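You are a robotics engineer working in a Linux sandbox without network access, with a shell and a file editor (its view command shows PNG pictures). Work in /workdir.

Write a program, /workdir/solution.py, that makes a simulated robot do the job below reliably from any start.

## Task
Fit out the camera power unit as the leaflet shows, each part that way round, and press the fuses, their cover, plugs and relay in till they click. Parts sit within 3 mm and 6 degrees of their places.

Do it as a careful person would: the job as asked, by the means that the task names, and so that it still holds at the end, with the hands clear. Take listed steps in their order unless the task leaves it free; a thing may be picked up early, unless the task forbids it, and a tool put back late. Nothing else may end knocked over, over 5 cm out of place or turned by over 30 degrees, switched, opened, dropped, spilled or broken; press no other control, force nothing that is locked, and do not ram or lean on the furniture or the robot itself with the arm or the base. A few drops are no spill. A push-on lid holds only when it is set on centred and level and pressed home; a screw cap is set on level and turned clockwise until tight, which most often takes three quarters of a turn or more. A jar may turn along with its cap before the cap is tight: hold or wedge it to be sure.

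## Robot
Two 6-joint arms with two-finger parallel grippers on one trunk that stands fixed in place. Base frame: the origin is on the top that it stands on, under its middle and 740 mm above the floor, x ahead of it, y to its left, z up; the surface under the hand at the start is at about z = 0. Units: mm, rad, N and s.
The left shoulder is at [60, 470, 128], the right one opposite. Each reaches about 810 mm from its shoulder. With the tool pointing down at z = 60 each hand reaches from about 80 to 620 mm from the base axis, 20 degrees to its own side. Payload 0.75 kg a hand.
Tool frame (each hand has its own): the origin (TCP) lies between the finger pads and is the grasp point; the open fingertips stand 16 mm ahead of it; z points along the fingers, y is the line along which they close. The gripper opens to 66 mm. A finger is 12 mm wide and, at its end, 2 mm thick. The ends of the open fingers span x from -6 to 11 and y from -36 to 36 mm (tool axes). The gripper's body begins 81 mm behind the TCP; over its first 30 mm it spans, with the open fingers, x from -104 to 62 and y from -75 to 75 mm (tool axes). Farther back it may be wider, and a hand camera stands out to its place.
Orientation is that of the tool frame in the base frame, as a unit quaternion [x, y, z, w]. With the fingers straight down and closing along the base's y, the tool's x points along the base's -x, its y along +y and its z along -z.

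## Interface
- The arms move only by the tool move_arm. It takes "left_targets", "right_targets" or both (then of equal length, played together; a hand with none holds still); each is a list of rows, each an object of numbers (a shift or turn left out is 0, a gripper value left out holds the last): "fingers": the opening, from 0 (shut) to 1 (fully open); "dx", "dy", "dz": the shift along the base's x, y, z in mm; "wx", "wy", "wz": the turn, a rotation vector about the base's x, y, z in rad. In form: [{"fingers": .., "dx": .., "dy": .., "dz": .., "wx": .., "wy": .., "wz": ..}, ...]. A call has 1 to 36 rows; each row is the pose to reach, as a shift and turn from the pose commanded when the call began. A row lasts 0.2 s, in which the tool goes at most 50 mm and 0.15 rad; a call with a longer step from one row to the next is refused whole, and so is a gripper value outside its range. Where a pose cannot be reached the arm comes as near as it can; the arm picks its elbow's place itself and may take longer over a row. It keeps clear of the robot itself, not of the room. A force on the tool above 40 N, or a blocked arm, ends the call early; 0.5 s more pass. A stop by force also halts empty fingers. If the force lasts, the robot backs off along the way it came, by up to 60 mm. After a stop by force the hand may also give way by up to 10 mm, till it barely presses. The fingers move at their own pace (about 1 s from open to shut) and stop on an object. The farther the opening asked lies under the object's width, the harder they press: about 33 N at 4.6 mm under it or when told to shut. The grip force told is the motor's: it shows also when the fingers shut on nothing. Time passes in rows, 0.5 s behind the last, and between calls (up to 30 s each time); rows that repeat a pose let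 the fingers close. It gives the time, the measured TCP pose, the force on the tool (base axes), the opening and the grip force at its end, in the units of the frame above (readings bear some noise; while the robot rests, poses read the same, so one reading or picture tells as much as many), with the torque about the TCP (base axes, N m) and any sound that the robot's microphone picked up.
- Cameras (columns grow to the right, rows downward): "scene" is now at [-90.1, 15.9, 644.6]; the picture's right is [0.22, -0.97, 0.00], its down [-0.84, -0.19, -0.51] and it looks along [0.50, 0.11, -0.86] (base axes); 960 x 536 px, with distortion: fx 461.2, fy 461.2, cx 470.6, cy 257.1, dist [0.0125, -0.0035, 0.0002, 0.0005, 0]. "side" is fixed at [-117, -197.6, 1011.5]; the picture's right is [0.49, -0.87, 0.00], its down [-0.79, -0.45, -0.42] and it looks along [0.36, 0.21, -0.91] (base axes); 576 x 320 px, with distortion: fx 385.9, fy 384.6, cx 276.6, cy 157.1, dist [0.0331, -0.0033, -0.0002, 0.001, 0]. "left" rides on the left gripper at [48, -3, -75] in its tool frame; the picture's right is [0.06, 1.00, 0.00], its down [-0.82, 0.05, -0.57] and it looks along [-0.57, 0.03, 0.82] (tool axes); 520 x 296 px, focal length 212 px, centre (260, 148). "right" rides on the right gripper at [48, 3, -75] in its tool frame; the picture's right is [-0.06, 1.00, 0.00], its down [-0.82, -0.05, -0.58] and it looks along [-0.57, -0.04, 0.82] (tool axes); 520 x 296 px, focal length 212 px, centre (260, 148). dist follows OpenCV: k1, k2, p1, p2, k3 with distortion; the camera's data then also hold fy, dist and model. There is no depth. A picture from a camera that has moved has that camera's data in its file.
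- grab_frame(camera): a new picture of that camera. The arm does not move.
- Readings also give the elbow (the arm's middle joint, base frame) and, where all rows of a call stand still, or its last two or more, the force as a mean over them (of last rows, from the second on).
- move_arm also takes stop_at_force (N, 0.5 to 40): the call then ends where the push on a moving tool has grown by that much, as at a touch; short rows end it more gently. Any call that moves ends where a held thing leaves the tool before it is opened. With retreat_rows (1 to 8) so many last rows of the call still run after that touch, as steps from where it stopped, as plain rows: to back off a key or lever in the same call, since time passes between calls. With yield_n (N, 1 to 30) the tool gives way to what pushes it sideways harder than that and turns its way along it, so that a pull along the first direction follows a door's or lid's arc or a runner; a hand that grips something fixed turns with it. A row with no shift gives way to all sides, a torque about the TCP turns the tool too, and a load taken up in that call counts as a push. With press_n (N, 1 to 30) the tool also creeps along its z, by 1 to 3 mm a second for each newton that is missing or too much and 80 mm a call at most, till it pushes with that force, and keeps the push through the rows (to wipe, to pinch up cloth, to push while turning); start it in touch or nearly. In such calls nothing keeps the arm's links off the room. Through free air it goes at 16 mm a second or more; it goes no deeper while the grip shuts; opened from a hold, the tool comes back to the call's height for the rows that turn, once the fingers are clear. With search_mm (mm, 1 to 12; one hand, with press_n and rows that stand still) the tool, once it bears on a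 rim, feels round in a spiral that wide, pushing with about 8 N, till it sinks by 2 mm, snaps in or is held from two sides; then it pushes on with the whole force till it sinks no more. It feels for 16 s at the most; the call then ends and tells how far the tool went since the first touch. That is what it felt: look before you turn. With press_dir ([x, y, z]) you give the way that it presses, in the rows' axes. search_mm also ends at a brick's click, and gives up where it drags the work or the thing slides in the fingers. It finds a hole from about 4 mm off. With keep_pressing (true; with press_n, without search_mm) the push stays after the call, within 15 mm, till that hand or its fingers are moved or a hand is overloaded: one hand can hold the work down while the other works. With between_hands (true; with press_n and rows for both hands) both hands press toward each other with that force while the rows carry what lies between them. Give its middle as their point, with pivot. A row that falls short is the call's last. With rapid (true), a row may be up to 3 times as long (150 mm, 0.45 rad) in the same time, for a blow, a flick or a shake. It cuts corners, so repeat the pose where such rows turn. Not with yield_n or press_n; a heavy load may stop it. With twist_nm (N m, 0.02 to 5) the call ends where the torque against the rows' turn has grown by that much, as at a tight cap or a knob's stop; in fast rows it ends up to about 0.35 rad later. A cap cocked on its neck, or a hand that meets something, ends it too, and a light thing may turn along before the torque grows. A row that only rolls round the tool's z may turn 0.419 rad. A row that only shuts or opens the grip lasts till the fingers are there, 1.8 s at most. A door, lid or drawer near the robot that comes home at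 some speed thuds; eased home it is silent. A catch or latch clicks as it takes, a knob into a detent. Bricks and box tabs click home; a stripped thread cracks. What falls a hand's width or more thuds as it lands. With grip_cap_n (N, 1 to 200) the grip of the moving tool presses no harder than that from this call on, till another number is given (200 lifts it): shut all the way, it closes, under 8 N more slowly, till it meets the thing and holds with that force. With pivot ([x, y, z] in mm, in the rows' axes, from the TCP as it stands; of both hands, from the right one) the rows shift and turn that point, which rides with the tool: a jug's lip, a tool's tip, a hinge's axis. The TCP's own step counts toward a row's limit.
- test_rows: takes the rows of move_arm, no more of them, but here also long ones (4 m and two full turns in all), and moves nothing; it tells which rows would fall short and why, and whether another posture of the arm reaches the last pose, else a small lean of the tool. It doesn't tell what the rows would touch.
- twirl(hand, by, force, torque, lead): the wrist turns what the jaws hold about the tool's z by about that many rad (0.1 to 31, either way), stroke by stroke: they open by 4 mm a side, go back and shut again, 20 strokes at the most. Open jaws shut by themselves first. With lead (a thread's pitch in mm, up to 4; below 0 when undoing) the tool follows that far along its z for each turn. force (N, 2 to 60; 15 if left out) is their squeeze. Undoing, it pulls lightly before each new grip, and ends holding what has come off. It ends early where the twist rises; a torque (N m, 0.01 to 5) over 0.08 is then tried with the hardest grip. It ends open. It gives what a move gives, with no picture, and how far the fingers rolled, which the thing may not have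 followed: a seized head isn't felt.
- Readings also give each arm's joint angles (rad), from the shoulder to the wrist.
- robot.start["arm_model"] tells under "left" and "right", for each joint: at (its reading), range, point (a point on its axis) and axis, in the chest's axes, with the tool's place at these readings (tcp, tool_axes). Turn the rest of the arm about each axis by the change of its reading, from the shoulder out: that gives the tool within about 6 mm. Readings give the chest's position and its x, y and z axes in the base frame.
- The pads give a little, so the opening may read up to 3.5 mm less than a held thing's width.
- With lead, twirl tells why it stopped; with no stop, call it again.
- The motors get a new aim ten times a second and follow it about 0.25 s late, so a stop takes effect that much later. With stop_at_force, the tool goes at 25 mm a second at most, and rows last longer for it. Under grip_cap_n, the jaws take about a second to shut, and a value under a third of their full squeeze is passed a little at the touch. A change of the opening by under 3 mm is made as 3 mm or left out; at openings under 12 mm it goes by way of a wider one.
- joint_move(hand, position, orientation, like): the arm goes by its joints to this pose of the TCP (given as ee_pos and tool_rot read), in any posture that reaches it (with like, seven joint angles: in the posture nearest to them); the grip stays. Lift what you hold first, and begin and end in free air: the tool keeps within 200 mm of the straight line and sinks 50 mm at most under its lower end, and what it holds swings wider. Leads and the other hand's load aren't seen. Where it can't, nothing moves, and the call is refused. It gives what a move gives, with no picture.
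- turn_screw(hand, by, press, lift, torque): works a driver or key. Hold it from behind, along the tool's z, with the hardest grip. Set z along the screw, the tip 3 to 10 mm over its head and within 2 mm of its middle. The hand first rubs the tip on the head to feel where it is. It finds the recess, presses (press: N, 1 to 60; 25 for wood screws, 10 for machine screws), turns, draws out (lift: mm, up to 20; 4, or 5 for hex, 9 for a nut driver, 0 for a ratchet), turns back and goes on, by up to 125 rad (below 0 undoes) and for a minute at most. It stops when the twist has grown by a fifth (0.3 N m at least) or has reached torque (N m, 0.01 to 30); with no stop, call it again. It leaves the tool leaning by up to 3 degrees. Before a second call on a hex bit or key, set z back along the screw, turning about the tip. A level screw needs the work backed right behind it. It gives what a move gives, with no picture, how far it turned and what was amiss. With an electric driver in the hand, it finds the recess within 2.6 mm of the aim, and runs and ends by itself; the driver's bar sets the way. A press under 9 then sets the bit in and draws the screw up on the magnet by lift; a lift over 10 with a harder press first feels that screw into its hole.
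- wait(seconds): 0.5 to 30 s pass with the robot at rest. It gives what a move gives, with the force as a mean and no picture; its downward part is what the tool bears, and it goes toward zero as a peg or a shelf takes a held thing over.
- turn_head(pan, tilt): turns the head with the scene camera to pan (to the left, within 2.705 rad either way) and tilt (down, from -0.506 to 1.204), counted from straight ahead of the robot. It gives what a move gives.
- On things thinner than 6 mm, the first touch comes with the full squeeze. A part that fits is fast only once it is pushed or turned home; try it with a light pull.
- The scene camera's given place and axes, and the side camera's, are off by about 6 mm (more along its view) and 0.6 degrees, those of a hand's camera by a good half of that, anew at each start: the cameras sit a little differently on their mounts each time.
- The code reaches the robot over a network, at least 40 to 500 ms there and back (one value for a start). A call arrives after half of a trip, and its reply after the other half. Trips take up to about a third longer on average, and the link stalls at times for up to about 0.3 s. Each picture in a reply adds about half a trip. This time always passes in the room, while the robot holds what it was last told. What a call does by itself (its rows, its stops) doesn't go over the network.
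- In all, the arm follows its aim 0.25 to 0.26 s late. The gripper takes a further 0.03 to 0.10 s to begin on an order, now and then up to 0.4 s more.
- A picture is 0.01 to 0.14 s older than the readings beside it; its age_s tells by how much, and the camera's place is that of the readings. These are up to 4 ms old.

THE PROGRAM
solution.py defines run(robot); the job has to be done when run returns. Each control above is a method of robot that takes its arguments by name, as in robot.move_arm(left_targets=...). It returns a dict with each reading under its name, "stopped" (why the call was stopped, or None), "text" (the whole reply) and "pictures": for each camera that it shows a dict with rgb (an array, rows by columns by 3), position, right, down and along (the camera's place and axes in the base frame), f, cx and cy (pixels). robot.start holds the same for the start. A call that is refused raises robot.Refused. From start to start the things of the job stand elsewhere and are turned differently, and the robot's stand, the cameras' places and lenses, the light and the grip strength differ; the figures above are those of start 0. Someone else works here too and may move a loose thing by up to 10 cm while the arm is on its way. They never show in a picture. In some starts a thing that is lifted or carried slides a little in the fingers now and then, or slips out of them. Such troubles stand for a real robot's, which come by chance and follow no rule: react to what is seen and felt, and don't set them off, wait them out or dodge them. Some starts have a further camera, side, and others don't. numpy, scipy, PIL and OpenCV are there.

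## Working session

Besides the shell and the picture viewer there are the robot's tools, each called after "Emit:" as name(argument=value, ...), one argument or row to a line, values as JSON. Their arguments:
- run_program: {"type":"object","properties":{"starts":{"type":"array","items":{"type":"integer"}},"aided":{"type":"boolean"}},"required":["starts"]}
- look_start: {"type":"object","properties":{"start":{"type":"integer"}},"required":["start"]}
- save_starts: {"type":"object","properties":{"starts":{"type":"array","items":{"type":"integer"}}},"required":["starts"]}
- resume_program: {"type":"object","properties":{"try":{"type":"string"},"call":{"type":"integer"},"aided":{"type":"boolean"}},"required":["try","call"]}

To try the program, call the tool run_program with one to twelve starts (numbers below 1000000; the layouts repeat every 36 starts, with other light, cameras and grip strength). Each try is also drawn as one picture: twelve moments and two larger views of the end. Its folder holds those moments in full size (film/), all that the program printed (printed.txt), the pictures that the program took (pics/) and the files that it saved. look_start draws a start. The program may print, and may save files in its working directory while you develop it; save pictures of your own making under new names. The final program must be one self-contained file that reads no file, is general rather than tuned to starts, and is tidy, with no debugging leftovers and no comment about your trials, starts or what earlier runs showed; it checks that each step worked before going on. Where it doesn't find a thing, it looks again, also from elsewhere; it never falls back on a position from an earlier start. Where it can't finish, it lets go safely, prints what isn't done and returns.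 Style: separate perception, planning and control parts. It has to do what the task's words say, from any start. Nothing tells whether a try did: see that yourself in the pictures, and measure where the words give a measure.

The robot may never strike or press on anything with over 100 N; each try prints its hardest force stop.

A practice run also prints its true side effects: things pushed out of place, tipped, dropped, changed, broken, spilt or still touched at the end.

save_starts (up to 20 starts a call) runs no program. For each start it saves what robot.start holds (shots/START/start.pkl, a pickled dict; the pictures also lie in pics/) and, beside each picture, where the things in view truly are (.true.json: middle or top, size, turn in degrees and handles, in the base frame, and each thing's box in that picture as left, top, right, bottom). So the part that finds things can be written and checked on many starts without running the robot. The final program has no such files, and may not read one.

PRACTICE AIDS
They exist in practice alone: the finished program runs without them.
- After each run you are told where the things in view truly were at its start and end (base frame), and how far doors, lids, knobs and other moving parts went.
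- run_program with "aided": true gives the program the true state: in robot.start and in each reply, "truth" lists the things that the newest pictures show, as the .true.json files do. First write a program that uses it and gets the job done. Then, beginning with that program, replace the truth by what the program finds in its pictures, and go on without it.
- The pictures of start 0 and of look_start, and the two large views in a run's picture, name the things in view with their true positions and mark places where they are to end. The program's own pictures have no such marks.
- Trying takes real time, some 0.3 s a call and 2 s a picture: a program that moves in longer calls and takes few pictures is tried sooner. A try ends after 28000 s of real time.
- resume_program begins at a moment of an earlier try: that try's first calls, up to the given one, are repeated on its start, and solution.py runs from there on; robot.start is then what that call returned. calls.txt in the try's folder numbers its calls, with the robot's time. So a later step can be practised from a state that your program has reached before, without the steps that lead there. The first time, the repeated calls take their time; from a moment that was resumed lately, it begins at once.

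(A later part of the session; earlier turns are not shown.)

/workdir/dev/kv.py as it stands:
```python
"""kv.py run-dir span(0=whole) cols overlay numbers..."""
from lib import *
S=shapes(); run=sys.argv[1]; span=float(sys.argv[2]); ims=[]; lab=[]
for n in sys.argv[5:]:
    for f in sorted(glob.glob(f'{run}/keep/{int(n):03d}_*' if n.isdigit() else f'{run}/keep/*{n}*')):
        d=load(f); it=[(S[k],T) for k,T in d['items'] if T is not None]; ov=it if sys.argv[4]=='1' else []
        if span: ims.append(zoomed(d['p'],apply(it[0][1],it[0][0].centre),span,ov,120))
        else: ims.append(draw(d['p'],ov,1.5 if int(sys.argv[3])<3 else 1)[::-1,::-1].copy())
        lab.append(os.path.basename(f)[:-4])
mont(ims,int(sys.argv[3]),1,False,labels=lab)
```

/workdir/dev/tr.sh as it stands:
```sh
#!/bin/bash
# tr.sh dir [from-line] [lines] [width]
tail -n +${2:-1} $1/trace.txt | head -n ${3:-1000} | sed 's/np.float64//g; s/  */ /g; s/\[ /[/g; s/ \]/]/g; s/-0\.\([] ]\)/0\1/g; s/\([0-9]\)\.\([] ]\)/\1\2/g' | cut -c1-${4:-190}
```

View /workdir/view/a.png

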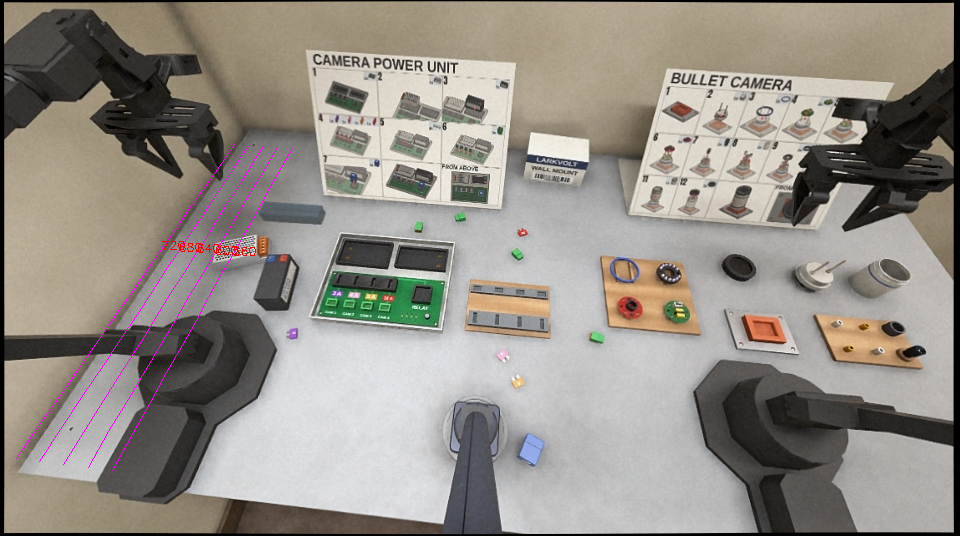

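```bash
cd /workdir; for s in 31 30; do echo "== $s"; dev/tr.sh runs/032_start$s 1 4000 170 | grep 'TROUBLE\|DROP\|FAILED\|SLID\|LOOSE\|VERDICT\|stopped in.*force\| lost\|fallen\|arrivals' | head -90; done
```

```text
== 31
 141 41 6 DROP supply [57.4 61.3 48.3]
 141 41 6 TROUBLE test drop
 142 43 6 lost [323.2 213.9 50.6] True
 222 57 11 TROUBLE there is no way to take it
 293 67 15 TROUBLE there is no way to take it
 355 77 19 TROUBLE there is no way to take it
 405 87 23 TROUBLE there is no way to take it
 475 97 27 TROUBLE there is no way to take it
 535 107 31 TROUBLE there is no way to take it
 581 117 35 TROUBLE there is no way to take it
 638 127 39 TROUBLE there is no way to take it
 638 127 39 FAILED battery
1104 326 83 DROP orange fuse [-67.5 -35.5 52.4]
1104 326 83 TROUBLE test drop
1105 328 83 lost [198.7 115.6 53] False
1145 333 84 arrivals [229.7 118.3 16.7] [232.3 -10.6 12] last seen [198.7 115.6 53]
1180 335 85 arrivals [229.7 118.5 16.7] [233.3 -10.6 12] last seen [198.7 115.6 53]
1230 342 85 fallen orange fuse score 1.54 tint 0.8 [230.4 117.3 13.1] [-1 0 0] was [229.7 118.5 16.7]
1307 363 91 fallen orange fuse score 1.34 tint 0.85 [120.7 -1.7 2.2] [1 0 0] was [120 0 2.6]
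1596 484 122 DROP fuse cover [-11.9 45.5 75.2]
1596 484 122 TROUBLE test drop
1597 486 122 lost [253.8 198.3 77.6] True
1632 494 124 TROUBLE it is not in its seat
1661 497 125 arrivals [280 200 34] last seen [251.1 193.5 29.6]
1707 499 126 arrivals [280.1 200.2 34] last seen [251.1 193.5 29.6]
1741 506 126 fallen fuse cover score 0.22 tint 0.97 [277.8 197.9 35.3] [0 0.9 -0.4] was [280.1 200.2 34]
1788 527 132 fallen fuse cover score 0.69 tint 0.99 [320.9 419.5 17.5] [0 1 0] was [320 420 17]
1800 536 136 held 24.8 LOOSE [-0.6 -0.2 0.9 -0.2 -0.1 -0.6] ev 0.24
1813 539 137 held 23.2 LOOSE [0.3 -0.2 -0.4 -0.2 0 -0.3] ev 0.15
1853 550 138 fallen fuse cover score -0.07 tint 0.6 [288.8 441.9 51.4] [-0.6 0.8 0.1] was [320 420 66.5]
1853 550 141 TROUBLE it is not where it seemed to be
1886 553 142 arrivals [275 488.4 15.5] last seen [320 420 66.5]
1925 555 143 arrivals [275 488.4 15.5] last seen [320 420 66.5]
1952 562 143 fallen fuse cover score 0.37 tint 0.77 [276.9 489.4 14.4] [0 0 1] was [275 488.4 15.5]
2000 583 149 fallen fuse cover score 0.44 tint 0.9 [320.1 418.9 67.3] [1 0 0] was [320 420 66.5]
2044 605 155 fallen fuse cover score 0.65 tint 0.96 [320 419.1 13.9] [0 0 1] was [320 420 14]
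2164 687 177 DROP plug [-65.9 91 50.8]
2164 687 177 TROUBLE test drop
2164 689 177 lost [198.4 244.5 49.4] True
2373 818 207 DROP plug [-68.2 24.6 77]
2373 818 207 TROUBLE test drop
2374 820 207 lost [198.7 177.1 77.3] True
2386 828 209 TROUBLE it is not in its seat
2393 831 210 arrivals [219.4 156.6 16.9] last seen [199.4 175.2 31]
2398 833 211 arrivals [219.2 156.2 16.9] last seen [199.4 175.2 31]
2413 840 211 fallen plug score 0.4 tint 0.85 [218.1 156.7 17.3] [0 1 0] was [219.2 156.2 16.9]
2450 863 217 fallen plug score 1.21 tint 0.93 [120.3 -0.6 7.1] [0 1 0] was [120 0 7.8]
2578 939 237 DROP plug [-92.4 -13 52.3]
2578 939 237 TROUBLE test drop
2585 941 237 lost [174.7 138 53.6] False
2615 947 238 arrivals [183.8 158.1 17] [174.7 138 11.2] last seen [174.7 138 53.6]
2620 949 239 arrivals [183.8 157.9 17] [174.7 138 11.2] last seen [174.7 138 53.6]
2633 955 239 fallen plug score 0.57 tint 0.95 [182.9 158.3 15.5] [1 0 0] was [183.8 157.9 17]
2674 975 245 fallen plug score 1.43 tint 0.97 [121.5 -0.6 5.6] [1 0 0] was [120 0 6]
2791 1060 267 DROP relay [-29.4 -75.8 69.4]
2791 1060 267 TROUBLE test drop
2793 1062 267 lost [239.5 75.4 72.1] True
2808 1070 269 TROUBLE it is not in its seat
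2814 1073 270 arrivals [242.5 75.7 27.2] [236.8 77.8 26.7] last seen [236.8 77.8 33.2]
2819 1075 271 arrivals [242.3 75.8 27.2] [236.8 77.8 26.7] last seen [236.8 77.8 33.2]
2833 1082 271 fallen relay score 1.78 tint 0.95 [239.4 75.1 36.6] [0.5 0.8 0.4] was [242.3 75.8 27.2]
2882 1121 281 VERDICT BAD 1: battery [-158 263 -6] y-46 t0
== 30
 145 42 6 DROP supply [22.8 123.1 164.1]
 145 42 6 TROUBLE test drop
 147 44 6 lost [336.3 223.9 165.4] False
 207 49 7 arrivals [372.6 295.7 21.2] [336.3 223.9 22.4] last seen [336.3 223.9 165.4]
 272 51 8 arrivals [372.6 295.7 21.2] [336.3 223.9 22.4] last seen [336.3 223.9 165.4]
 309 57 8 fallen supply score 0.48 tint 0.35 [374.3 328.8 30.4] [-0.2 -0.1 1] was [372.6 295.7 21.2]
 319 60 12 TROUBLE it is no longer there
 371 63 13 arrivals [371.7 295.7 21.2] [374.3 328.8 16.8] last seen [374.3 328.8 30.4]
 429 65 14 arrivals [371.6 295.7 21.2] [374.3 328.8 16.8] last seen [374.3 328.8 30.4]
 475 71 14 fallen supply score 0.51 tint 0.34 [373.8 331.7 28.7] [-0.2 -0.1 1] was [371.6 295.7 21.2]
 483 74 18 TROUBLE it is no longer there
 536 77 19 arrivals [371.6 295.7 21.2] [373.8 331.7 16.8] last seen [373.8 331.7 28.7]
 575 79 20 arrivals [372.7 295.7 21.2] [373.8 331.7 16.8] last seen [373.8 331.7 28.7]
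 609 85 20 fallen supply score 0.52 tint 0.34 [375 330 33.7] [-0.3 -0.1 1] was [372.7 295.7 21.2]
 617 88 24 TROUBLE it is no longer there
 662 91 25 arrivals [371.7 295.7 21.2] [375 330 16.8] last seen [375 330 33.7]
 697 93 26 arrivals [372.6 295.7 21.2] [375 330 16.8] last seen [375 330 33.7]
 731 99 26 fallen supply score 0.48 tint 0.13 [376.6 346.4 31.8] [0.2 0.2 1] was [372.6 295.7 21.2]
 735 101 30 TROUBLE it is no longer there
 765 104 31 arrivals [372.6 295.7 21.2] [376.6 346.4 16.8] last seen [376.6 346.4 31.8]
 795 106 32 arrivals [371.6 295.7 21.2] [376.6 346.4 16.8] last seen [376.6 346.4 31.8]
 822 112 32 fallen supply score 0.51 tint 0.3 [372.9 330.7 28] [-0.1 -0.2 1] was [371.6 295.7 21.2]
 829 115 36 TROUBLE it is no longer there
 863 118 37 arrivals [373.5 295.9 21.2] [372.9 330.7 16.8] last seen [372.9 330.7 28]
 908 120 38 arrivals [371.7 295.7 21.2] [372.9 330.7 16.8] last seen [372.9 330.7 28]
 966 126 38 fallen supply score 0.52 tint 0.35 [373.6 330.7 29.2] [-0.2 -0.2 1] was [371.7 295.7 21.2]
 976 129 42 TROUBLE it is no longer there
1047 132 43 arrivals [371.6 295.7 21.2] [373.6 330.7 16.8] last seen [373.6 330.7 29.2]
1138 134 44 arrivals [372.6 295.7 21.2] [373.6 330.7 16.8] last seen [373.6 330.7 29.2]
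1205 140 44 fallen supply score 0.48 tint 0.13 [376.5 346.5 31.4] [0.2 0.2 1] was [372.6 295.7 21.2]
1212 142 48 TROUBLE it is no longer there
1212 142 48 FAILED supply
1287 145 49 arrivals [371.6 295.7 21.2] [376.5 346.5 16.8] last seen [376.5 346.5 31.4]
1435 158 53 TROUBLE the arm has no free way
1536 169 55 arrivals [376.5 346.5 16.8] last seen [376.5 346.5 31.4]
1626 171 56 arrivals [376.5 346.5 16.8] last seen [376.5 346.5 31.4]
1752 205 65 arrivals last seen [376.5 346.5 31.4]
1935 292 81 arrivals last seen [376.5 346.5 31.4]
1970 312 86 TROUBLE the fingers did not shut on it as they should
2008 317 87 arrivals last seen [376.5 346.5 31.4]
2041 319 88 arrivals last seen [376.5 346.5 31.4]
2163 413 111 arrivals last seen [376.5 346.5 31.4]
2178 419 111 fallen orange fuse score 0.13 tint 0.29 [169.4 -210.8 2.3] [1 0 0] was [169.1 -211.1 2.5]
2178 419 114 TROUBLE it is not where it seemed to be
2195 422 115 arrivals last seen [376.5 346.5 31.4]
2207 424 116 arrivals last seen [376.5 346.5 31.4]
2222 430 116 fallen orange fuse score 0.04 tint 0.28 [169.3 -210.7 0.5] [-1 0.1 0.1] was [169.1 -211.1 2.5]
2222 430 119 TROUBLE it is not where it seemed to be
2240 433 120 arrivals last seen [376.5 346.5 31.4]
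2254 435 121 arrivals last seen [376.5 346.5 31.4]
2269 442 121 fallen orange fuse score -0.01 tint 0.33 [388.7 280.3 13.5] [0.6 -0.4 0.7] was [408.2 287.9 2.5]
2269 442 124 TROUBLE it is not where it seemed to be
2283 445 125 arrivals last seen [376.5 346.5 31.4]
2299 447 126 arrivals last seen [376.5 346.5 31.4]
2311 453 126 fallen orange fuse score -0.3 tint 0.52 [268.2 -213.7 17] [-0.1 -0.1 -1] was [284 -218.8 2.5]
2311 453 129 TROUBLE it is not where it seemed to be
2329 457 130 arrivals last seen [376.5 346.5 31.4]
2351 459 131 arrivals last seen [376.5 346.5 31.4]
2376 465 131 fallen orange fuse score 0.13 tint 0.29 [169.4 -211.6 1.8] [-1 0 0] was [169.1 -211.1 2.5]
2376 465 134 TROUBLE it is not where it seemed to be
2392 468 135 arrivals last seen [376.5 346.5 31.4]
2405 470 136 arrivals last seen [376.5 346.5 31.4]
2423 477 136 fallen orange fuse score -0.06 tint 0.16 [387.5 289.9 15.1] [0.3 1 -0.1] was [408.2 287.9 2.5]
2423 477 139 TROUBLE it is not where it seemed to be
2438 480 140 arrivals [376.5 346.5 16.8] last seen [376.5 346.5 31.4]
2452 482 141 arrivals last seen [376.5 346.5 31.4]
2478 498 145 fallen orange fuse score 0.07 tint 0.79 [379.6 193 11.3] [-0.6 0.7 -0.3] was [383.3 190.7 9.5]
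2478 498 148 TROUBLE it is not where it seemed to be
2495 501 149 arrivals last seen [376.5 346.5 31.4]
2510 503 150 arrivals last seen [376.5 346.5 31.4]
2548 519 154 fallen orange fuse score 0.2 tint 0.36 [364.7 306 7.8] [-0.8 0.6 0] was [374.2 311.5 2.6]
2548 519 157 TROUBLE it is not where it seemed to be
2548 519 157 FAILED orange fuse
2566 523 158 arrivals last seen [376.5 346.5 31.4]
2666 560 170 TROUBLE it is no longer there
2680 564 171 arrivals last seen [376.5 346.5 31.4]
2693 566 172 arrivals last seen [376.5 346.5 31.4]
2710 575 176 TROUBLE it is no longer there
2723 579 177 arrivals last seen [376.5 346.5 31.4]
2736 581 178 arrivals [376.5 346.5 16.8] last seen [376.5 346.5 31.4]
2753 590 182 TROUBLE it is no longer there
2767 594 183 arrivals [376.5 346.5 16.8] last seen [376.5 346.5 31.4]
2781 596 184 arrivals last seen [376.5 346.5 31.4]
2800 605 188 TROUBLE it is no longer there
2817 609 189 arrivals last seen [376.5 346.5 31.4]
2833 611 190 arrivals last seen [376.5 346.5 31.4]
2849 620 194 TROUBLE it is no longer there
2864 624 195 arrivals [376.5 346.5 16.8] last seen [376.5 346.5 31.4]
2879 626 196 arrivals [376.5 346.5 16.8] last seen [376.5 346.5 31.4]
2895 635 200 TROUBLE it is no longer there
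```

```bash
cd /workdir; export OMP_NUM_THREADS=1; dev/tr.sh runs/032_start30 1 4000 200 | awk '$3>=100 && $3<=114' | grep -v 'chassis\|spotted' | tail -12;  dev/tr.sh runs/032_start30 1 4000 200 | awk '$3>=158 && $3<=176' | grep -v 'chassis\|spotted'; python3 dev/kv.py runs/032_start30 0 2 0 112 113 169 170
```

```text
2137 395 107 held 17.8 [0.4 -0.1 0.1 0.1 0.5 0] ev 0.43
2137 395 108 off seat [0.2 0.2 -0.1 1.2 0.2 -0.1] [4.3 -7.4 17.1] TRUE [0 0 0.9] y-90 t0
2142 400 108 inspect pink fuse [-0.2 1.4 3.6 2.3 0.3 -0.4] ev [49 52 51 35] TRUE [0 0 0.9] y-90 t0
2146 406 109 push 6 [-0.3 0.6 1.5 0.2 0.1 0.2] [2.4 -2.5 10.7] [0 0]
2147 407 109 push 11 [-0.4 0.7 -0.2 0.2 -0.1 0.2] [6.9 -6.9 15.1] [0.2 -0.3]
2149 410 109 inspect pink fuse [-0.4 0.8 2.4 -0.8 0.2 -0.3] ev [44 44 46 40] TRUE [0 0 -0.1] y-90 t1
2149 410 110 CHECKPOINT 410 fit orange fuse
2163 413 111 arrivals last seen [376.5 346.5 31.4]
2172 417 111 located orange fuse score 0.3 lead 0.03 tint 0.42 0.5 23 [172.3 -203.6 7.4] [-1 0 -0.1] was [169.1 -211.1 2.5]
2174 419 111 located orange fuse score 0.25 lead 0.02 tint 0.3 0.37 22 [158.4 -194.3 15.4] [-1 0.1 0.1] was [169.1 -211.1 2.5]
2178 419 111 fallen orange fuse score 0.13 tint 0.29 [169.4 -210.8 2.3] [1 0 0] was [169.1 -211.1 2.5]
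2178 419 114 TROUBLE it is not where it seemed to be
2566 523 158 arrivals last seen [376.5 346.5 31.4]
2611 527 158 located red fuse score 0.65 lead 0.02 tint 0.84 0.62 25 [367.4 -127.4 3.5] [-1 0.1 0] was [368.9 -129.3 2.5]
2612 529 158 located red fuse score 0.65 lead 0.02 tint 0.88 0.77 56 [367.9 -128 2.4] [-1 0 -0.1] was [368.9 -129.3 2.5]
2612 529 161 neighbour 0.91 177 [-0.3 0.8 -0.5 -0.1 -0.1 0.1]
2621 535 161 located red fuse score 0.66 lead 0.08 tint 0.91 0.87 48 [368.2 -128 2.3] [-1 0 0] was [367.9 -128 2.4]
2621 535 163 neighbour 0.92 92 [0.3 0.3 0.4 0.2 0.1 -0.2]
2622 535 163 pick red fuse right cost 1.61 gap 33.0 depth 4.7 width 19.0 [0 0 -1] staged
2624 537 163 above 0.85 [-0.2 -0.3 -0.3 -0.2 0 -0.2] ev 0.67
2625 540 164 down -0.7 [-0.3 0.3 -0.1 0.1 0 -0.1] [2.1 3.8 5.9]
2626 541 164 shut 17.8 [0.5 0.1 -0.2 0 -0.3 0]
2627 543 164 held 17.8 [-0.4 0 0.1 0.1 -0.2 -0.4] ev 0.51
2634 546 165 held 17.8 [0.1 0.1 0 0 -0.5 -0.2] ev 0.52
2649 555 166 located red fuse score 0.58 lead 0.02 tint 0.83 0.65 41 [143.8 26.8 2.3] [-1 0 0] was [140 20 2.6]
2663 558 166 located red fuse score 0.59 lead 0.01 tint 0.86 0.69 66 [143.7 26.9 2.1] [-1 0 0] was [140 20 2.6]
2663 558 169 pick red fuse left cost 1.61 gap 33.0 depth 4.7 width 19.0 [0 0 -1] staged
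2666 560 169 above 0.49 [-0.3 0 0 0.2 -0.1 -0.2] ev 0.25
2666 560 170 TROUBLE it is no longer there
2680 564 171 arrivals last seen [376.5 346.5 31.4]
2680 564 171 CHECKPOINT 564 fit red fuse
2693 566 172 arrivals last seen [376.5 346.5 31.4]
2702 570 172 located red fuse score 0.58 lead 0.02 tint 0.84 0.63 40 [143.7 26.8 1.9] [-1 0 0] was [140.7 20.5 2.5]
2707 573 172 located red fuse score 0.59 lead 0.01 tint 0.87 0.66 59 [143.6 26.8 1.8] [-1 0 0] was [140.7 20.5 2.5]
2707 573 175 pick red fuse left cost 1.61 gap 33.0 depth 4.7 width 19.0 [0 0 -1] staged
2710 575 175 above 0.53 [-0.1 -0.3 0.1 0.2 -0.2 -0.2] ev 0.27
2710 575 176 TROUBLE it is no longer there
```

View /workdir/view/a.png

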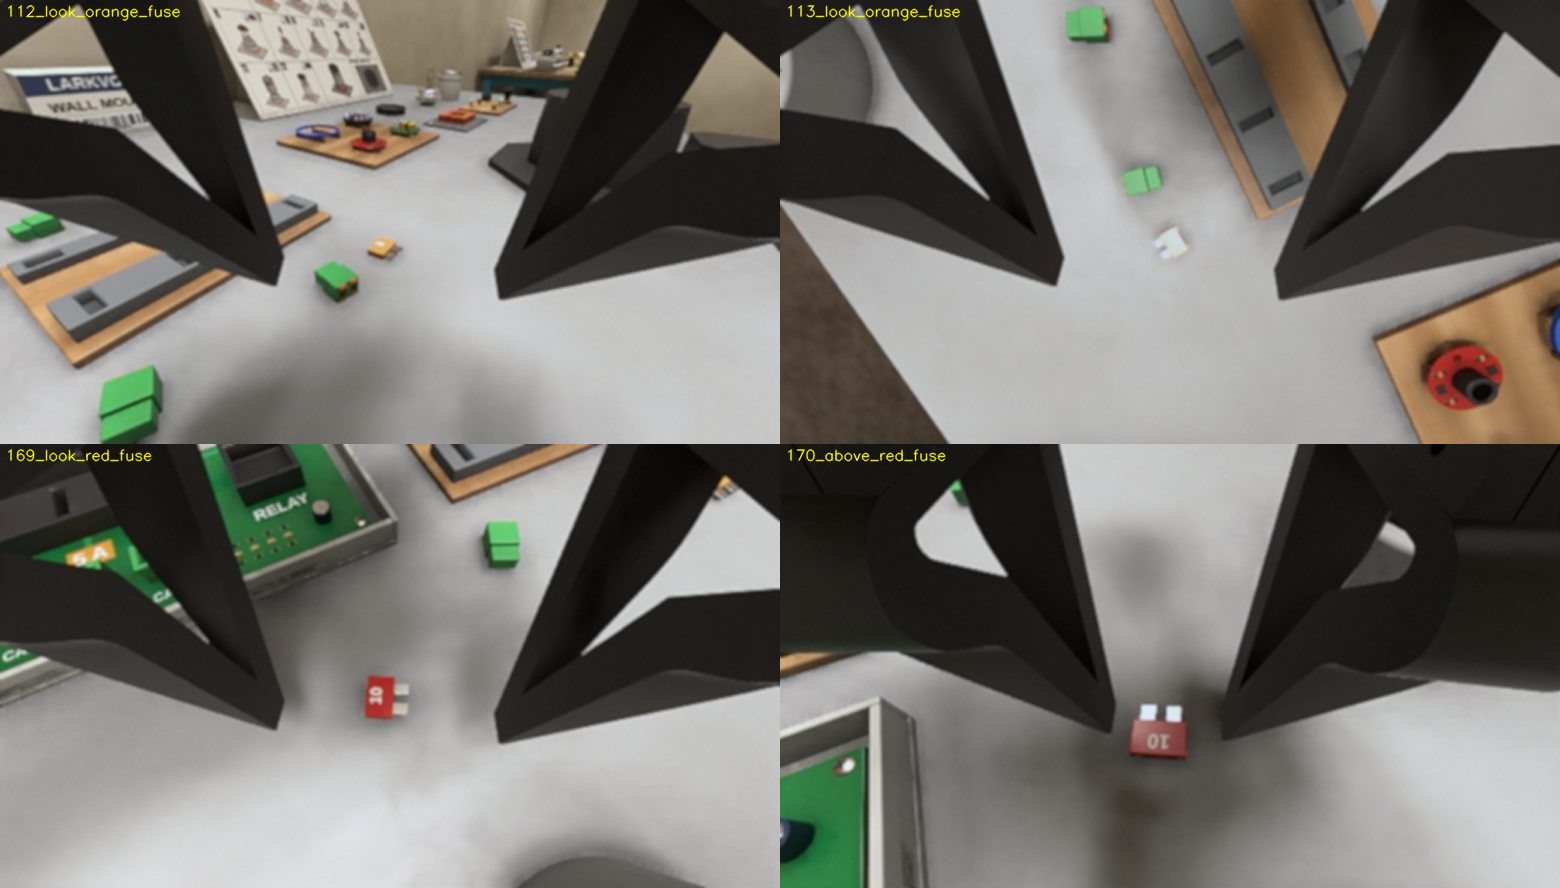

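```bash
cd /workdir; export OMP_NUM_THREADS=1; python3 dev/kv.py runs/032_start30 60 6 1 112 113 114 117 118 119 167 168 169 170 176 182
```

```text
(no output)
```

View /workdir/view/a.png

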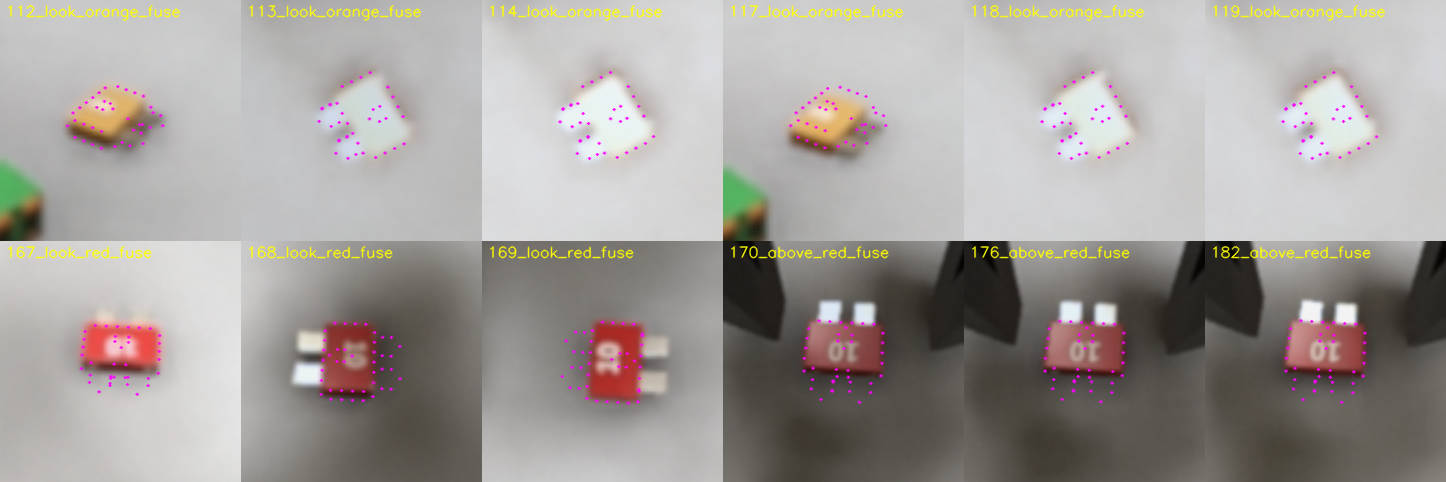

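```bash
cd /workdir; for s in 0 29 34 5 6; do echo "== $s"; dev/tr.sh runs/032_start$s 1 4000 150 | grep 'TROUBLE\|DROP\|FAILED\|SLID\|LOOSE\|VERDICT\|stopped in.*force\|fallen' | grep -v 'test drop' | cut -d' ' -f2- | head -70; done
```

```text
== 0
126 41 6 DROP supply [56.1 60.1 56.8]
218 68 13 DROP battery [90.1 13.1 95.5]
380 84 15 fallen battery score 0.74 tint 0.81 [464 128.7 27.3] [0 -1 -0.3] was [462.6 131.4 23.8]
471 112 18 fallen battery score 1.0 tint 0.98 [464.2 129.3 27.8] [0 -1 0.3] was [464 128.7 27.3]
487 121 23 TEXT stopped in row 3 (right hand): the force on the tool passed its limit at 40 N (the readings are from after the stop)
487 121 23 TROUBLE the arm was stopped on its way
490 125 23 TEXT stopped in row 3 (right hand): the force on the tool passed its limit at 40 N (the readings are from after the stop)
491 127 23 TEXT stopped in row 5 (right hand): the force on the tool passed its limit at 40 N (the readings are from after the stop)
494 129 23 TEXT stopped in row 4 (right hand): the force on the tool passed its limit at 40 N (the readings are from after the stop)
497 133 23 TEXT stopped in row 3 (right hand): the force on the tool passed its limit at 40 N (the readings are from after the stop)
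498 135 23 TEXT stopped in row 3 (right hand): the force on the tool passed its limit at 40 N (the readings are from after the stop)
501 137 23 TEXT stopped in row 4 (right hand): the force on the tool passed its limit at 40 N (the readings are from after the stop)
612 152 25 fallen battery score 0.86 tint 0.84 [452.7 109.2 22.5] [0 -1 0] was [450.7 108.6 23.8]
655 160 28 fallen battery score 0.87 tint 0.95 [453.3 109.6 21.5] [0 -1 0] was [452.7 109.2 22.5]
669 169 33 TEXT stopped in row 3 (right hand): the force on the tool passed its limit at 40 N (the readings are from after the stop)
669 169 33 TROUBLE the arm was stopped on its way
673 174 33 TEXT stopped in row 3 (right hand): the force on the tool passed its limit at 40 N (the readings are from after the stop)
675 176 33 TEXT stopped in row 3 (right hand): the force on the tool passed its limit at 40 N (the readings are from after the stop)
680 182 33 TEXT stopped in row 3 (right hand): the force on the tool passed its limit at 40 N (the readings are from after the stop)
682 184 33 TEXT stopped in row 3 (right hand): the force on the tool passed its limit at 40 N (the readings are from after the stop)
793 198 35 fallen battery score 0.83 tint 0.84 [444 92.5 21.4] [0 -1 0] was [449.7 87 23.8]
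840 206 38 fallen battery score 0.81 tint 0.91 [443.7 92.7 21.6] [0 -1 0] was [444 92.5 21.4]
851 215 43 TEXT stopped in row 3 (right hand): the force on the tool passed its limit at 40 N (the readings are from after the stop)
851 215 43 TROUBLE the arm was stopped on its way
855 219 43 TEXT stopped in row 4 (right hand): the force on the tool passed its limit at 40 N (the readings are from after the stop)
858 223 43 TEXT stopped in row 4 (right hand): the force on the tool passed its limit at 40 N (the readings are from after the stop)
237 45 fallen battery score 1.14 tint 0.87 [440.1 84.1 30.5] [0 -0.9 -0.5] was [449.6 67.1 23.8]
237 48 TROUBLE there is no way to take it
249 50 fallen battery score 1.14 tint 0.76 [440.2 84.3 30.6] [0 -0.9 -0.5] was [449.7 67.1 23.8]
249 53 TROUBLE there is no way to take it
261 55 fallen battery score 1.15 tint 0.85 [440 84.2 31.1] [0 -0.9 -0.5] was [449.6 67.1 23.8]
261 58 TROUBLE there is no way to take it
273 60 fallen battery score 1.11 tint 0.83 [440.4 84.3 30.4] [0 -0.9 -0.5] was [449.6 67.1 23.8]
273 63 TROUBLE there is no way to take it
273 63 FAILED battery
356 83 DROP pink fuse [-17.9 55 76.5]
365 85 TROUBLE it is not in its seat
377 87 fallen pink fuse score 0.96 tint 0.83 [268.1 166.3 12.5] [-1 0 0] was [268.8 165.7 16.7]
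398 93 fallen pink fuse score 1.26 tint 0.72 [141 -61.4 3] [1 0 0] was [140 -60 2.6]
556 134 DROP red fuse [-16 -11 46.2]
572 136 fallen red fuse score 0.72 tint 0.93 [302.3 78.6 32.6] [0 0 1] was [308.7 81 23.8]
625 151 DROP fuse cover [-39.4 114.5 192.9]
641 153 fallen fuse cover score 0.38 tint 0.94 [329 224.4 37.6] [0.3 0.2 0.9] was [328 224.6 38.4]
931 224 fallen plug score 0.66 tint 0.67 [496.5 123.6 8.6] [1 0.2 0.1] was [496.1 123.7 6]
931 227 TROUBLE there is no way to take it
943 229 fallen plug score 0.64 tint 0.67 [496.6 123.1 7.2] [1 0.1 0.1] was [496.5 123.6 6]
943 232 TROUBLE there is no way to take it
955 234 fallen plug score 0.78 tint 0.67 [496.3 123.4 7.3] [1 0.1 0.1] was [496.6 123.1 6]
955 237 TROUBLE there is no way to take it
967 239 fallen plug score 0.65 tint 0.66 [496.5 123.6 7.4] [1 0.1 0.2] was [496.3 123.4 6]
967 242 TROUBLE there is no way to take it
979 244 fallen plug score 0.68 tint 0.67 [496.6 123.3 7.3] [1 0.1 0.1] was [496.5 123.6 6]
979 247 TROUBLE there is no way to take it
991 249 fallen plug score 0.72 tint 0.67 [495.8 123.6 7.2] [1 0.1 0.1] was [496.6 123.3 6]
991 252 TROUBLE there is no way to take it
1003 254 fallen plug score 0.64 tint 0.66 [495.5 123.5 7.8] [-1 0.1 0.2] was [495.8 123.6 6]
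1003 257 TROUBLE there is no way to take it
1015 259 fallen plug score 0.7 tint 0.66 [496 123.3 7.8] [-1 0 0.3] was [495.5 123.5 6]
1015 262 TROUBLE there is no way to take it
1015 262 FAILED plug
1051 272 DROP relay [-32 -72.5 68.4]
1061 274 TROUBLE it is not in its seat
1073 276 fallen relay score 1.55 tint 0.97 [254.6 15.3 32.6] [0.9 -0.2 -0.4] was [254.4 17 24.5]
1095 282 fallen relay score 1.58 tint 0.89 [139.9 -1 14.2] [0 1 0] was [140 0 14.1]
1135 292 VERDICT BAD 2: battery [74 59 -10] y0 t90; plug [0 34 0] y-1 t0
== 29
243 81 16 held 42.9 SLID [-0.2 0.2 4.8 -0.1 -0.4 -0.3] ev 0.56
403 163 32 DROP purple fuse [-32.3 68.5 54.6]
471 179 34 fallen purple fuse score 1.06 tint 0.9 [271.9 168 12.4] [1 0 0] was [270.5 169.1 16.5]
589 258 54 DROP pink fuse [-64.9 45.9 52.5]
645 274 56 fallen pink fuse score 1.01 tint 0.84 [271.8 138.3 12.1] [1 0 0] was [269.7 137.4 16.4]
657 281 60 TROUBLE the fingers do not get down beside it
705 294 62 fallen pink fuse score 1.02 tint 0.87 [271.7 138.4 12.4] [1 0 0] was [269.7 137.3 16.3]
739 315 68 fallen pink fuse score 1.28 tint 0.86 [141.4 99.7 2.8] [1 0 0] was [140 100 2.6]
895 399 91 DROP orange fuse [-48.3 10.3 54.7]
974 415 93 fallen orange fuse score 1.02 tint 0.46 [261 135.1 17.8] [0.8 0 -0.6] was [261.2 137.4 16.6]
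994 422 97 TROUBLE the fingers do not get down beside it
434 99 fallen orange fuse score 1.05 tint 0.47 [260.5 135.2 18.3] [-0.8 0 -0.6] was [260.6 137.3 16.3]
441 103 TROUBLE the fingers do not get down beside it
453 105 fallen orange fuse score 1.05 tint 0.48 [260 135.2 18.1] [-0.8 0 -0.6] was [260.4 137.4 16.5]
461 109 TROUBLE the fingers do not get down beside it
473 111 fallen orange fuse score 1.03 tint 0.48 [259.5 135 18.2] [0.8 0 -0.6] was [260.3 138.3 16.3]
481 115 TROUBLE the fingers do not get down beside it
493 117 fallen orange fuse score 1.0 tint 0.48 [258.8 134.9 18.1] [-0.8 0 -0.6] was [258.5 137.3 16.4]
500 121 TROUBLE the fingers do not get down beside it
512 123 fallen orange fuse score 1.02 tint 0.46 [258.5 134.7 18.5] [-0.7 0 -0.7] was [257.7 137.3 16.3]
519 127 TROUBLE the fingers do not get down beside it
531 129 fallen orange fuse score 1.01 tint 0.5 [258.4 134.6 18.6] [-0.7 0 -0.7] was [257.7 136.2 16.3]
539 133 TROUBLE the fingers do not get down beside it
539 133 FAILED orange fuse
623 154 DROP fuse cover [-11.2 45.4 56.6]
632 156 TROUBLE it is not in its seat
643 158 fallen fuse cover score 0.26 tint 0.99 [324 143.4 30.1] [0 1 -0.3] was [328.3 146.2 27.9]
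665 164 fallen fuse cover score 0.4 tint 0.92 [119.8 120.4 67.1] [1 0 0] was [120 120 66.5]
687 170 fallen fuse cover score 0.5 tint 0.93 [119.9 118 14.5] [0 0.1 1] was [120 120 14]
769 192 DROP plug [-66.2 90.8 76]
779 194 TROUBLE it is not in its seat
790 196 fallen plug score 1.46 tint 0.95 [177.5 184.5 6.6] [-1 0 0] was [177.2 183.9 6.9]
812 202 fallen plug score 1.58 tint 0.99 [161 -80.8 5.7] [-1 0 0] was [160 -80 6]
954 237 DROP plug [-100.2 -4.1 72.3]
971 239 fallen plug score 0.74 tint 0.97 [225.1 132.8 17.6] [0 1 0] was [227.1 129.6 17.2]
1118 274 VERDICT BAD 1: orange fuse [-38 14 -4] y-50 t129
== 34
230 74 15 DROP battery [-18.3 -93 185]
398 89 17 fallen battery score 1.0 tint 0.69 [306.7 -77.1 25.1] [0 0 -1] was [306.3 -75.7 26.1]
481 111 23 fallen battery score 0.68 tint 0.37 [239.6 338.6 48.5] [1 0 0] was [240 340 48.6]
554 134 29 fallen battery score 1.03 tint 0.56 [241.4 339.9 26.2] [0 0 1] was [240 340 26.1]
655 198 48 DROP purple fuse [-47.2 49.8 54.5]
706 214 50 fallen purple fuse score 0.76 tint 0.93 [260.9 185.5 12.7] [1 0 0] was [259.5 184.3 16.8]
721 222 54 TROUBLE the fingers do not get down beside it
771 236 56 fallen purple fuse score 0.78 tint 0.94 [260.9 185.4 12.5] [-1 0 0] was [259.5 183.8 16.6]
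786 243 60 TROUBLE the fingers do not get down beside it
848 256 62 fallen purple fuse score 0.77 tint 0.92 [261 185.4 12.6] [1 0 0] was [259.5 184.2 16.5]
860 262 66 TEXT stopped in row 4 (left hand): the force on the tool passed its limit at 52 N (the readings are from after the stop)
860 262 66 TROUBLE the hand met something on its way down
903 277 68 fallen purple fuse score 0.77 tint 0.92 [261.1 185.2 12.4] [-1 0 0] was [259.5 184.2 16.6]
912 282 72 TEXT stopped in row 3 (left hand): the force on the tool passed its limit at 46 N (the readings are from after the stop)
912 282 72 TROUBLE the hand met something on its way down
966 296 74 fallen purple fuse score 0.76 tint 0.92 [261 185.2 12.5] [1 0 0] was [259.5 184.2 16.4]
980 303 78 TROUBLE the fingers do not get down beside it
316 80 fallen purple fuse score 0.76 tint 0.93 [261.1 185.3 12.5] [1 0 0] was [260 184.3 16.4]
324 84 TROUBLE the fingers do not get down beside it
338 86 fallen purple fuse score 0.76 tint 0.92 [261.4 185.2 12.5] [1 0 0] was [261 184.5 16.5]
346 90 TROUBLE the fingers do not get down beside it
346 90 FAILED purple fuse
561 138 DROP red fuse [-17.8 -6.5 74.3]
570 140 TROUBLE it is not in its seat
582 142 fallen red fuse score 1.24 tint 0.94 [253 107.9 12.7] [1 0 0] was [252.5 106.4 16.8]
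605 148 fallen red fuse score 1.23 tint 0.93 [139.7 22.1 3.1] [1 0 0] was [140 20 2.6]
663 163 DROP fuse cover [-16.1 39.9 68]
737 177 DROP plug [-104.8 95.4 52.6]
753 179 fallen plug score 1.52 tint 0.96 [184.9 196.8 6.5] [1 0 0] was [186.8 196.1 6.9]
1060 249 VERDICT BAD 1: purple fuse [-29 -6 -10] y65 t90
== 5
138 42 6 DROP supply [-8.9 10.4 174.3]
305 58 8 fallen supply score 1.18 tint 0.7 [336.2 240.1 35.5] [-0.2 0.1 1] was [328.7 233.6 34.5]
487 155 37 DROP purple fuse [-23.2 88.3 54.2]
550 170 39 fallen purple fuse score 0.34 tint 0.75 [273 301.6 18.7] [0 0 -1] was [275.5 303.1 16]
618 192 45 fallen purple fuse score 0.6 tint 0.87 [140 119.1 9.3] [0 1 0] was [140 120 9.5]
445 104 DROP fuse cover [-16 39.9 50.6]
633 147 DROP plug [-69.5 28.2 74.4]
643 149 TROUBLE it is not in its seat
655 151 fallen plug score 0.66 tint 0.83 [266.6 220.4 21] [0.8 0 -0.6] was [272.2 221 17.4]
655 154 TROUBLE there is no way to take it
668 156 fallen plug score 0.64 tint 0.83 [266.6 220.3 20.8] [-0.8 0 -0.6] was [272.2 221 17.3]
668 159 TROUBLE there is no way to take it
681 161 fallen plug score 0.65 tint 0.83 [266.6 220.4 20.9] [0.8 0 -0.6] was [272.3 221.3 17.1]
681 164 TROUBLE there is no way to take it
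694 166 fallen plug score 0.65 tint 0.84 [266.6 220.5 21] [-0.8 0 -0.6] was [272.2 221.2 17.2]
694 169 TROUBLE there is no way to take it
707 171 fallen plug score 0.66 tint 0.83 [266.5 220.4 21] [-0.8 0 -0.5] was [272.1 221.2 17.3]
707 174 TROUBLE there is no way to take it
719 176 fallen plug score 0.61 tint 0.87 [266.6 220.1 20.9] [0.9 0 -0.5] was [272.2 221.2 17.3]
724 180 TEXT stopped in row 5 (left hand): the force on the tool passed its limit at 53 N (the readings are from after the stop)
724 180 TROUBLE the hand met something on its way down
724 180 FAILED plug
777 193 held 14.6 SLID [3.2 -0.2 3.8 0.1 1.4 0.1] ev 0.52
777 194 TROUBLE it has moved in the fingers
782 194 held 14.6 LOOSE [0.4 0 0.5 0.1 0.3 0] ev 0.09
800 197 fallen plug score 1.49 tint 0.96 [139.9 119.1 6.3] [1 0 0] was [139.5 119 6.9]
875 217 DROP relay [-30 -76 54.5]
900 220 VERDICT BAD 1: plug [17 -2 -4] y0 t117
== 6
128 41 6 DROP supply [39.5 87.3 113.8]
303 57 8 fallen supply score 1.11 tint 0.89 [361.1 181 35] [0.1 0.2 1] was [353.4 187.3 27.5]
390 98 22 DROP battery [68.2 99.6 96]
546 113 24 fallen battery score 1.05 tint 0.39 [377 288.7 48.5] [-1 0 0] was [394.9 302.7 23.8]
559 122 29 TROUBLE the arm was stopped on its way
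672 138 31 fallen battery score 1.01 tint 0.55 [376 294.8 48.7] [-1 0 0] was [394.5 308.4 23.8]
732 161 37 fallen battery score 1.1 tint 0.54 [118.3 160.2 26] [0 0 1] was [120 160 26.1]
748 172 42 held 42.8 SLID [0.1 0 5.4 0 0.3 0] ev 0.39
748 172 43 TROUBLE it has moved in the fingers
760 177 43 held 42.8 LOOSE [0.1 0.1 -0.1 -0.1 -0.2 -0.1] ev 0.44
858 193 46 fallen battery score 1.12 tint 0.53 [119 159.8 26] [0 0 1] was [118.2 162.4 23.8]
288 68 DROP purple fuse [-16 91.1 46.1]
297 70 TROUBLE it is not in its seat
308 72 fallen purple fuse score 1.41 tint 0.85 [300.9 184.4 25.5] [1 0 0] was [298.8 182.6 28.7]
389 94 DROP pink fuse [-34.6 -2.8 55.4]
405 96 fallen pink fuse score 1.07 tint 0.74 [270.1 85 12.8] [-1 0 0] was [273.1 82.6 16.6]
427 102 fallen pink fuse score 1.43 tint 0.79 [159.9 -59.6 2.9] [-1 0 0] was [160 -60 2.6]
577 139 DROP red fuse [-22.4 -18.8 54.5]
593 141 fallen red fuse score 1.18 tint 0.9 [291.5 87.1 25.4] [1 0 0] was [289.8 88.7 28.3]
614 147 fallen red fuse score 1.29 tint 0.77 [139.4 -39.6 3.1] [1 0 0] was [140 -40 2.6]
669 162 DROP fuse cover [-16.1 39.9 68.3]
732 177 DROP plug [-67.4 89.8 57.3]
742 179 TROUBLE it is not in its seat
754 181 fallen plug score 0.77 tint 0.95 [271.2 206.6 16.3] [-1 0 0.1] was [271.1 205.7 17.3]
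759 185 TEXT stopped in row 4 (left hand): the force on the tool passed its limit at 42 N (the readings are from after the stop)
759 185 TROUBLE the hand met something on its way down
773 187 fallen plug score 0.8 tint 0.95 [271.1 206.7 16.1] [1 0 0.1] was [271.6 205.8 17.4]
795 193 fallen plug score 1.54 tint 0.97 [160.1 -60 6.1] [1 0 0] was [160 -60 6]
1081 258 VERDICT BAD 1: battery [0 1 0] y-180 t180
```

```bash
cd /workdir; export OMP_NUM_THREADS=1; dev/tr.sh runs/032_start31 1 4000 200 | awk '$3>=7 && $3<=12' | cut -c1-260; ls runs/032_start31/keep | head -20; python3 dev/kv.py runs/032_start31 0 2 1 9 10 11
```

```text
 149 48 7 chassis from the head 0.92 273 [0 -0.1 0 0 0 0]
 168 48 7 spotted fuse 88 (307 386) batt 88 (161 355) plug 95 (425 -109) plug 94 (410 112) rela 93 (335 -57) plug 92 (96 -216) plug 89 (391 315) red 87 (338 -212) purp 87 (112 18) oran 62 (240 -167) p
 168 48 7 CHECKPOINT 48 fit supply
 173 50 7 chassis 0.62 51 [0.1 0 -0.2 0 -0.2 -0.1]
 178 50 7 inspect supply [-0.4 0.1 -0.3 -0.1 0.2 0] ev [82 82 82 28] TRUE [-1.1 -0.1 0.2] y-90 t0
 178 50 8 CHECKPOINT 50 fit battery
 183 53 9 chassis from the head 0.94 272 [0 0.1 0 0 0 0.1]
 205 53 9 spotted fuse 88 (307 386) batt 88 (161 355) plug 95 (425 -109) plug 94 (410 112) rela 93 (335 -57) plug 92 (96 -216) plug 89 (391 315) purp 88 (112 18) red 87 (338 -212) oran 62 (240 -167) p
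 221 57 9 located battery score 0.62 lead 0.22 tint 0.7 0.67 92 [161.2 355.1 26.7] [0 0 1] was [161.6 355.9 26.1]
 222 57 11 TROUBLE there is no way to take it
 231 61 12 chassis from the head 0.94 272 [0 0 0 0 0 0]
 252 61 12 spotted fuse 88 (307 386) batt 88 (161 355) plug 95 (425 -109) plug 93 (410 112) rela 93 (335 -57) plug 92 (96 -216) plug 89 (391 315) red 87 (338 -212) purp 87 (112 18) oran 63 (240 -167) 
 252 61 12 CHECKPOINT 61 fit battery
001_survey.pkl
002_survey.pkl
003_look_supply.pkl
004_look_supply.pkl
005_above_supply.pkl
006_held_supply.pkl
007_survey.pkl
008_inspect_supply.pkl
009_survey.pkl
010_look_battery.pkl
011_look_battery.pkl
012_survey.pkl
013_survey.pkl
014_look_battery.pkl
015_look_battery.pkl
016_survey.pkl
017_survey.pkl
018_look_battery.pkl
019_look_battery.pkl
020_survey.pkl
```

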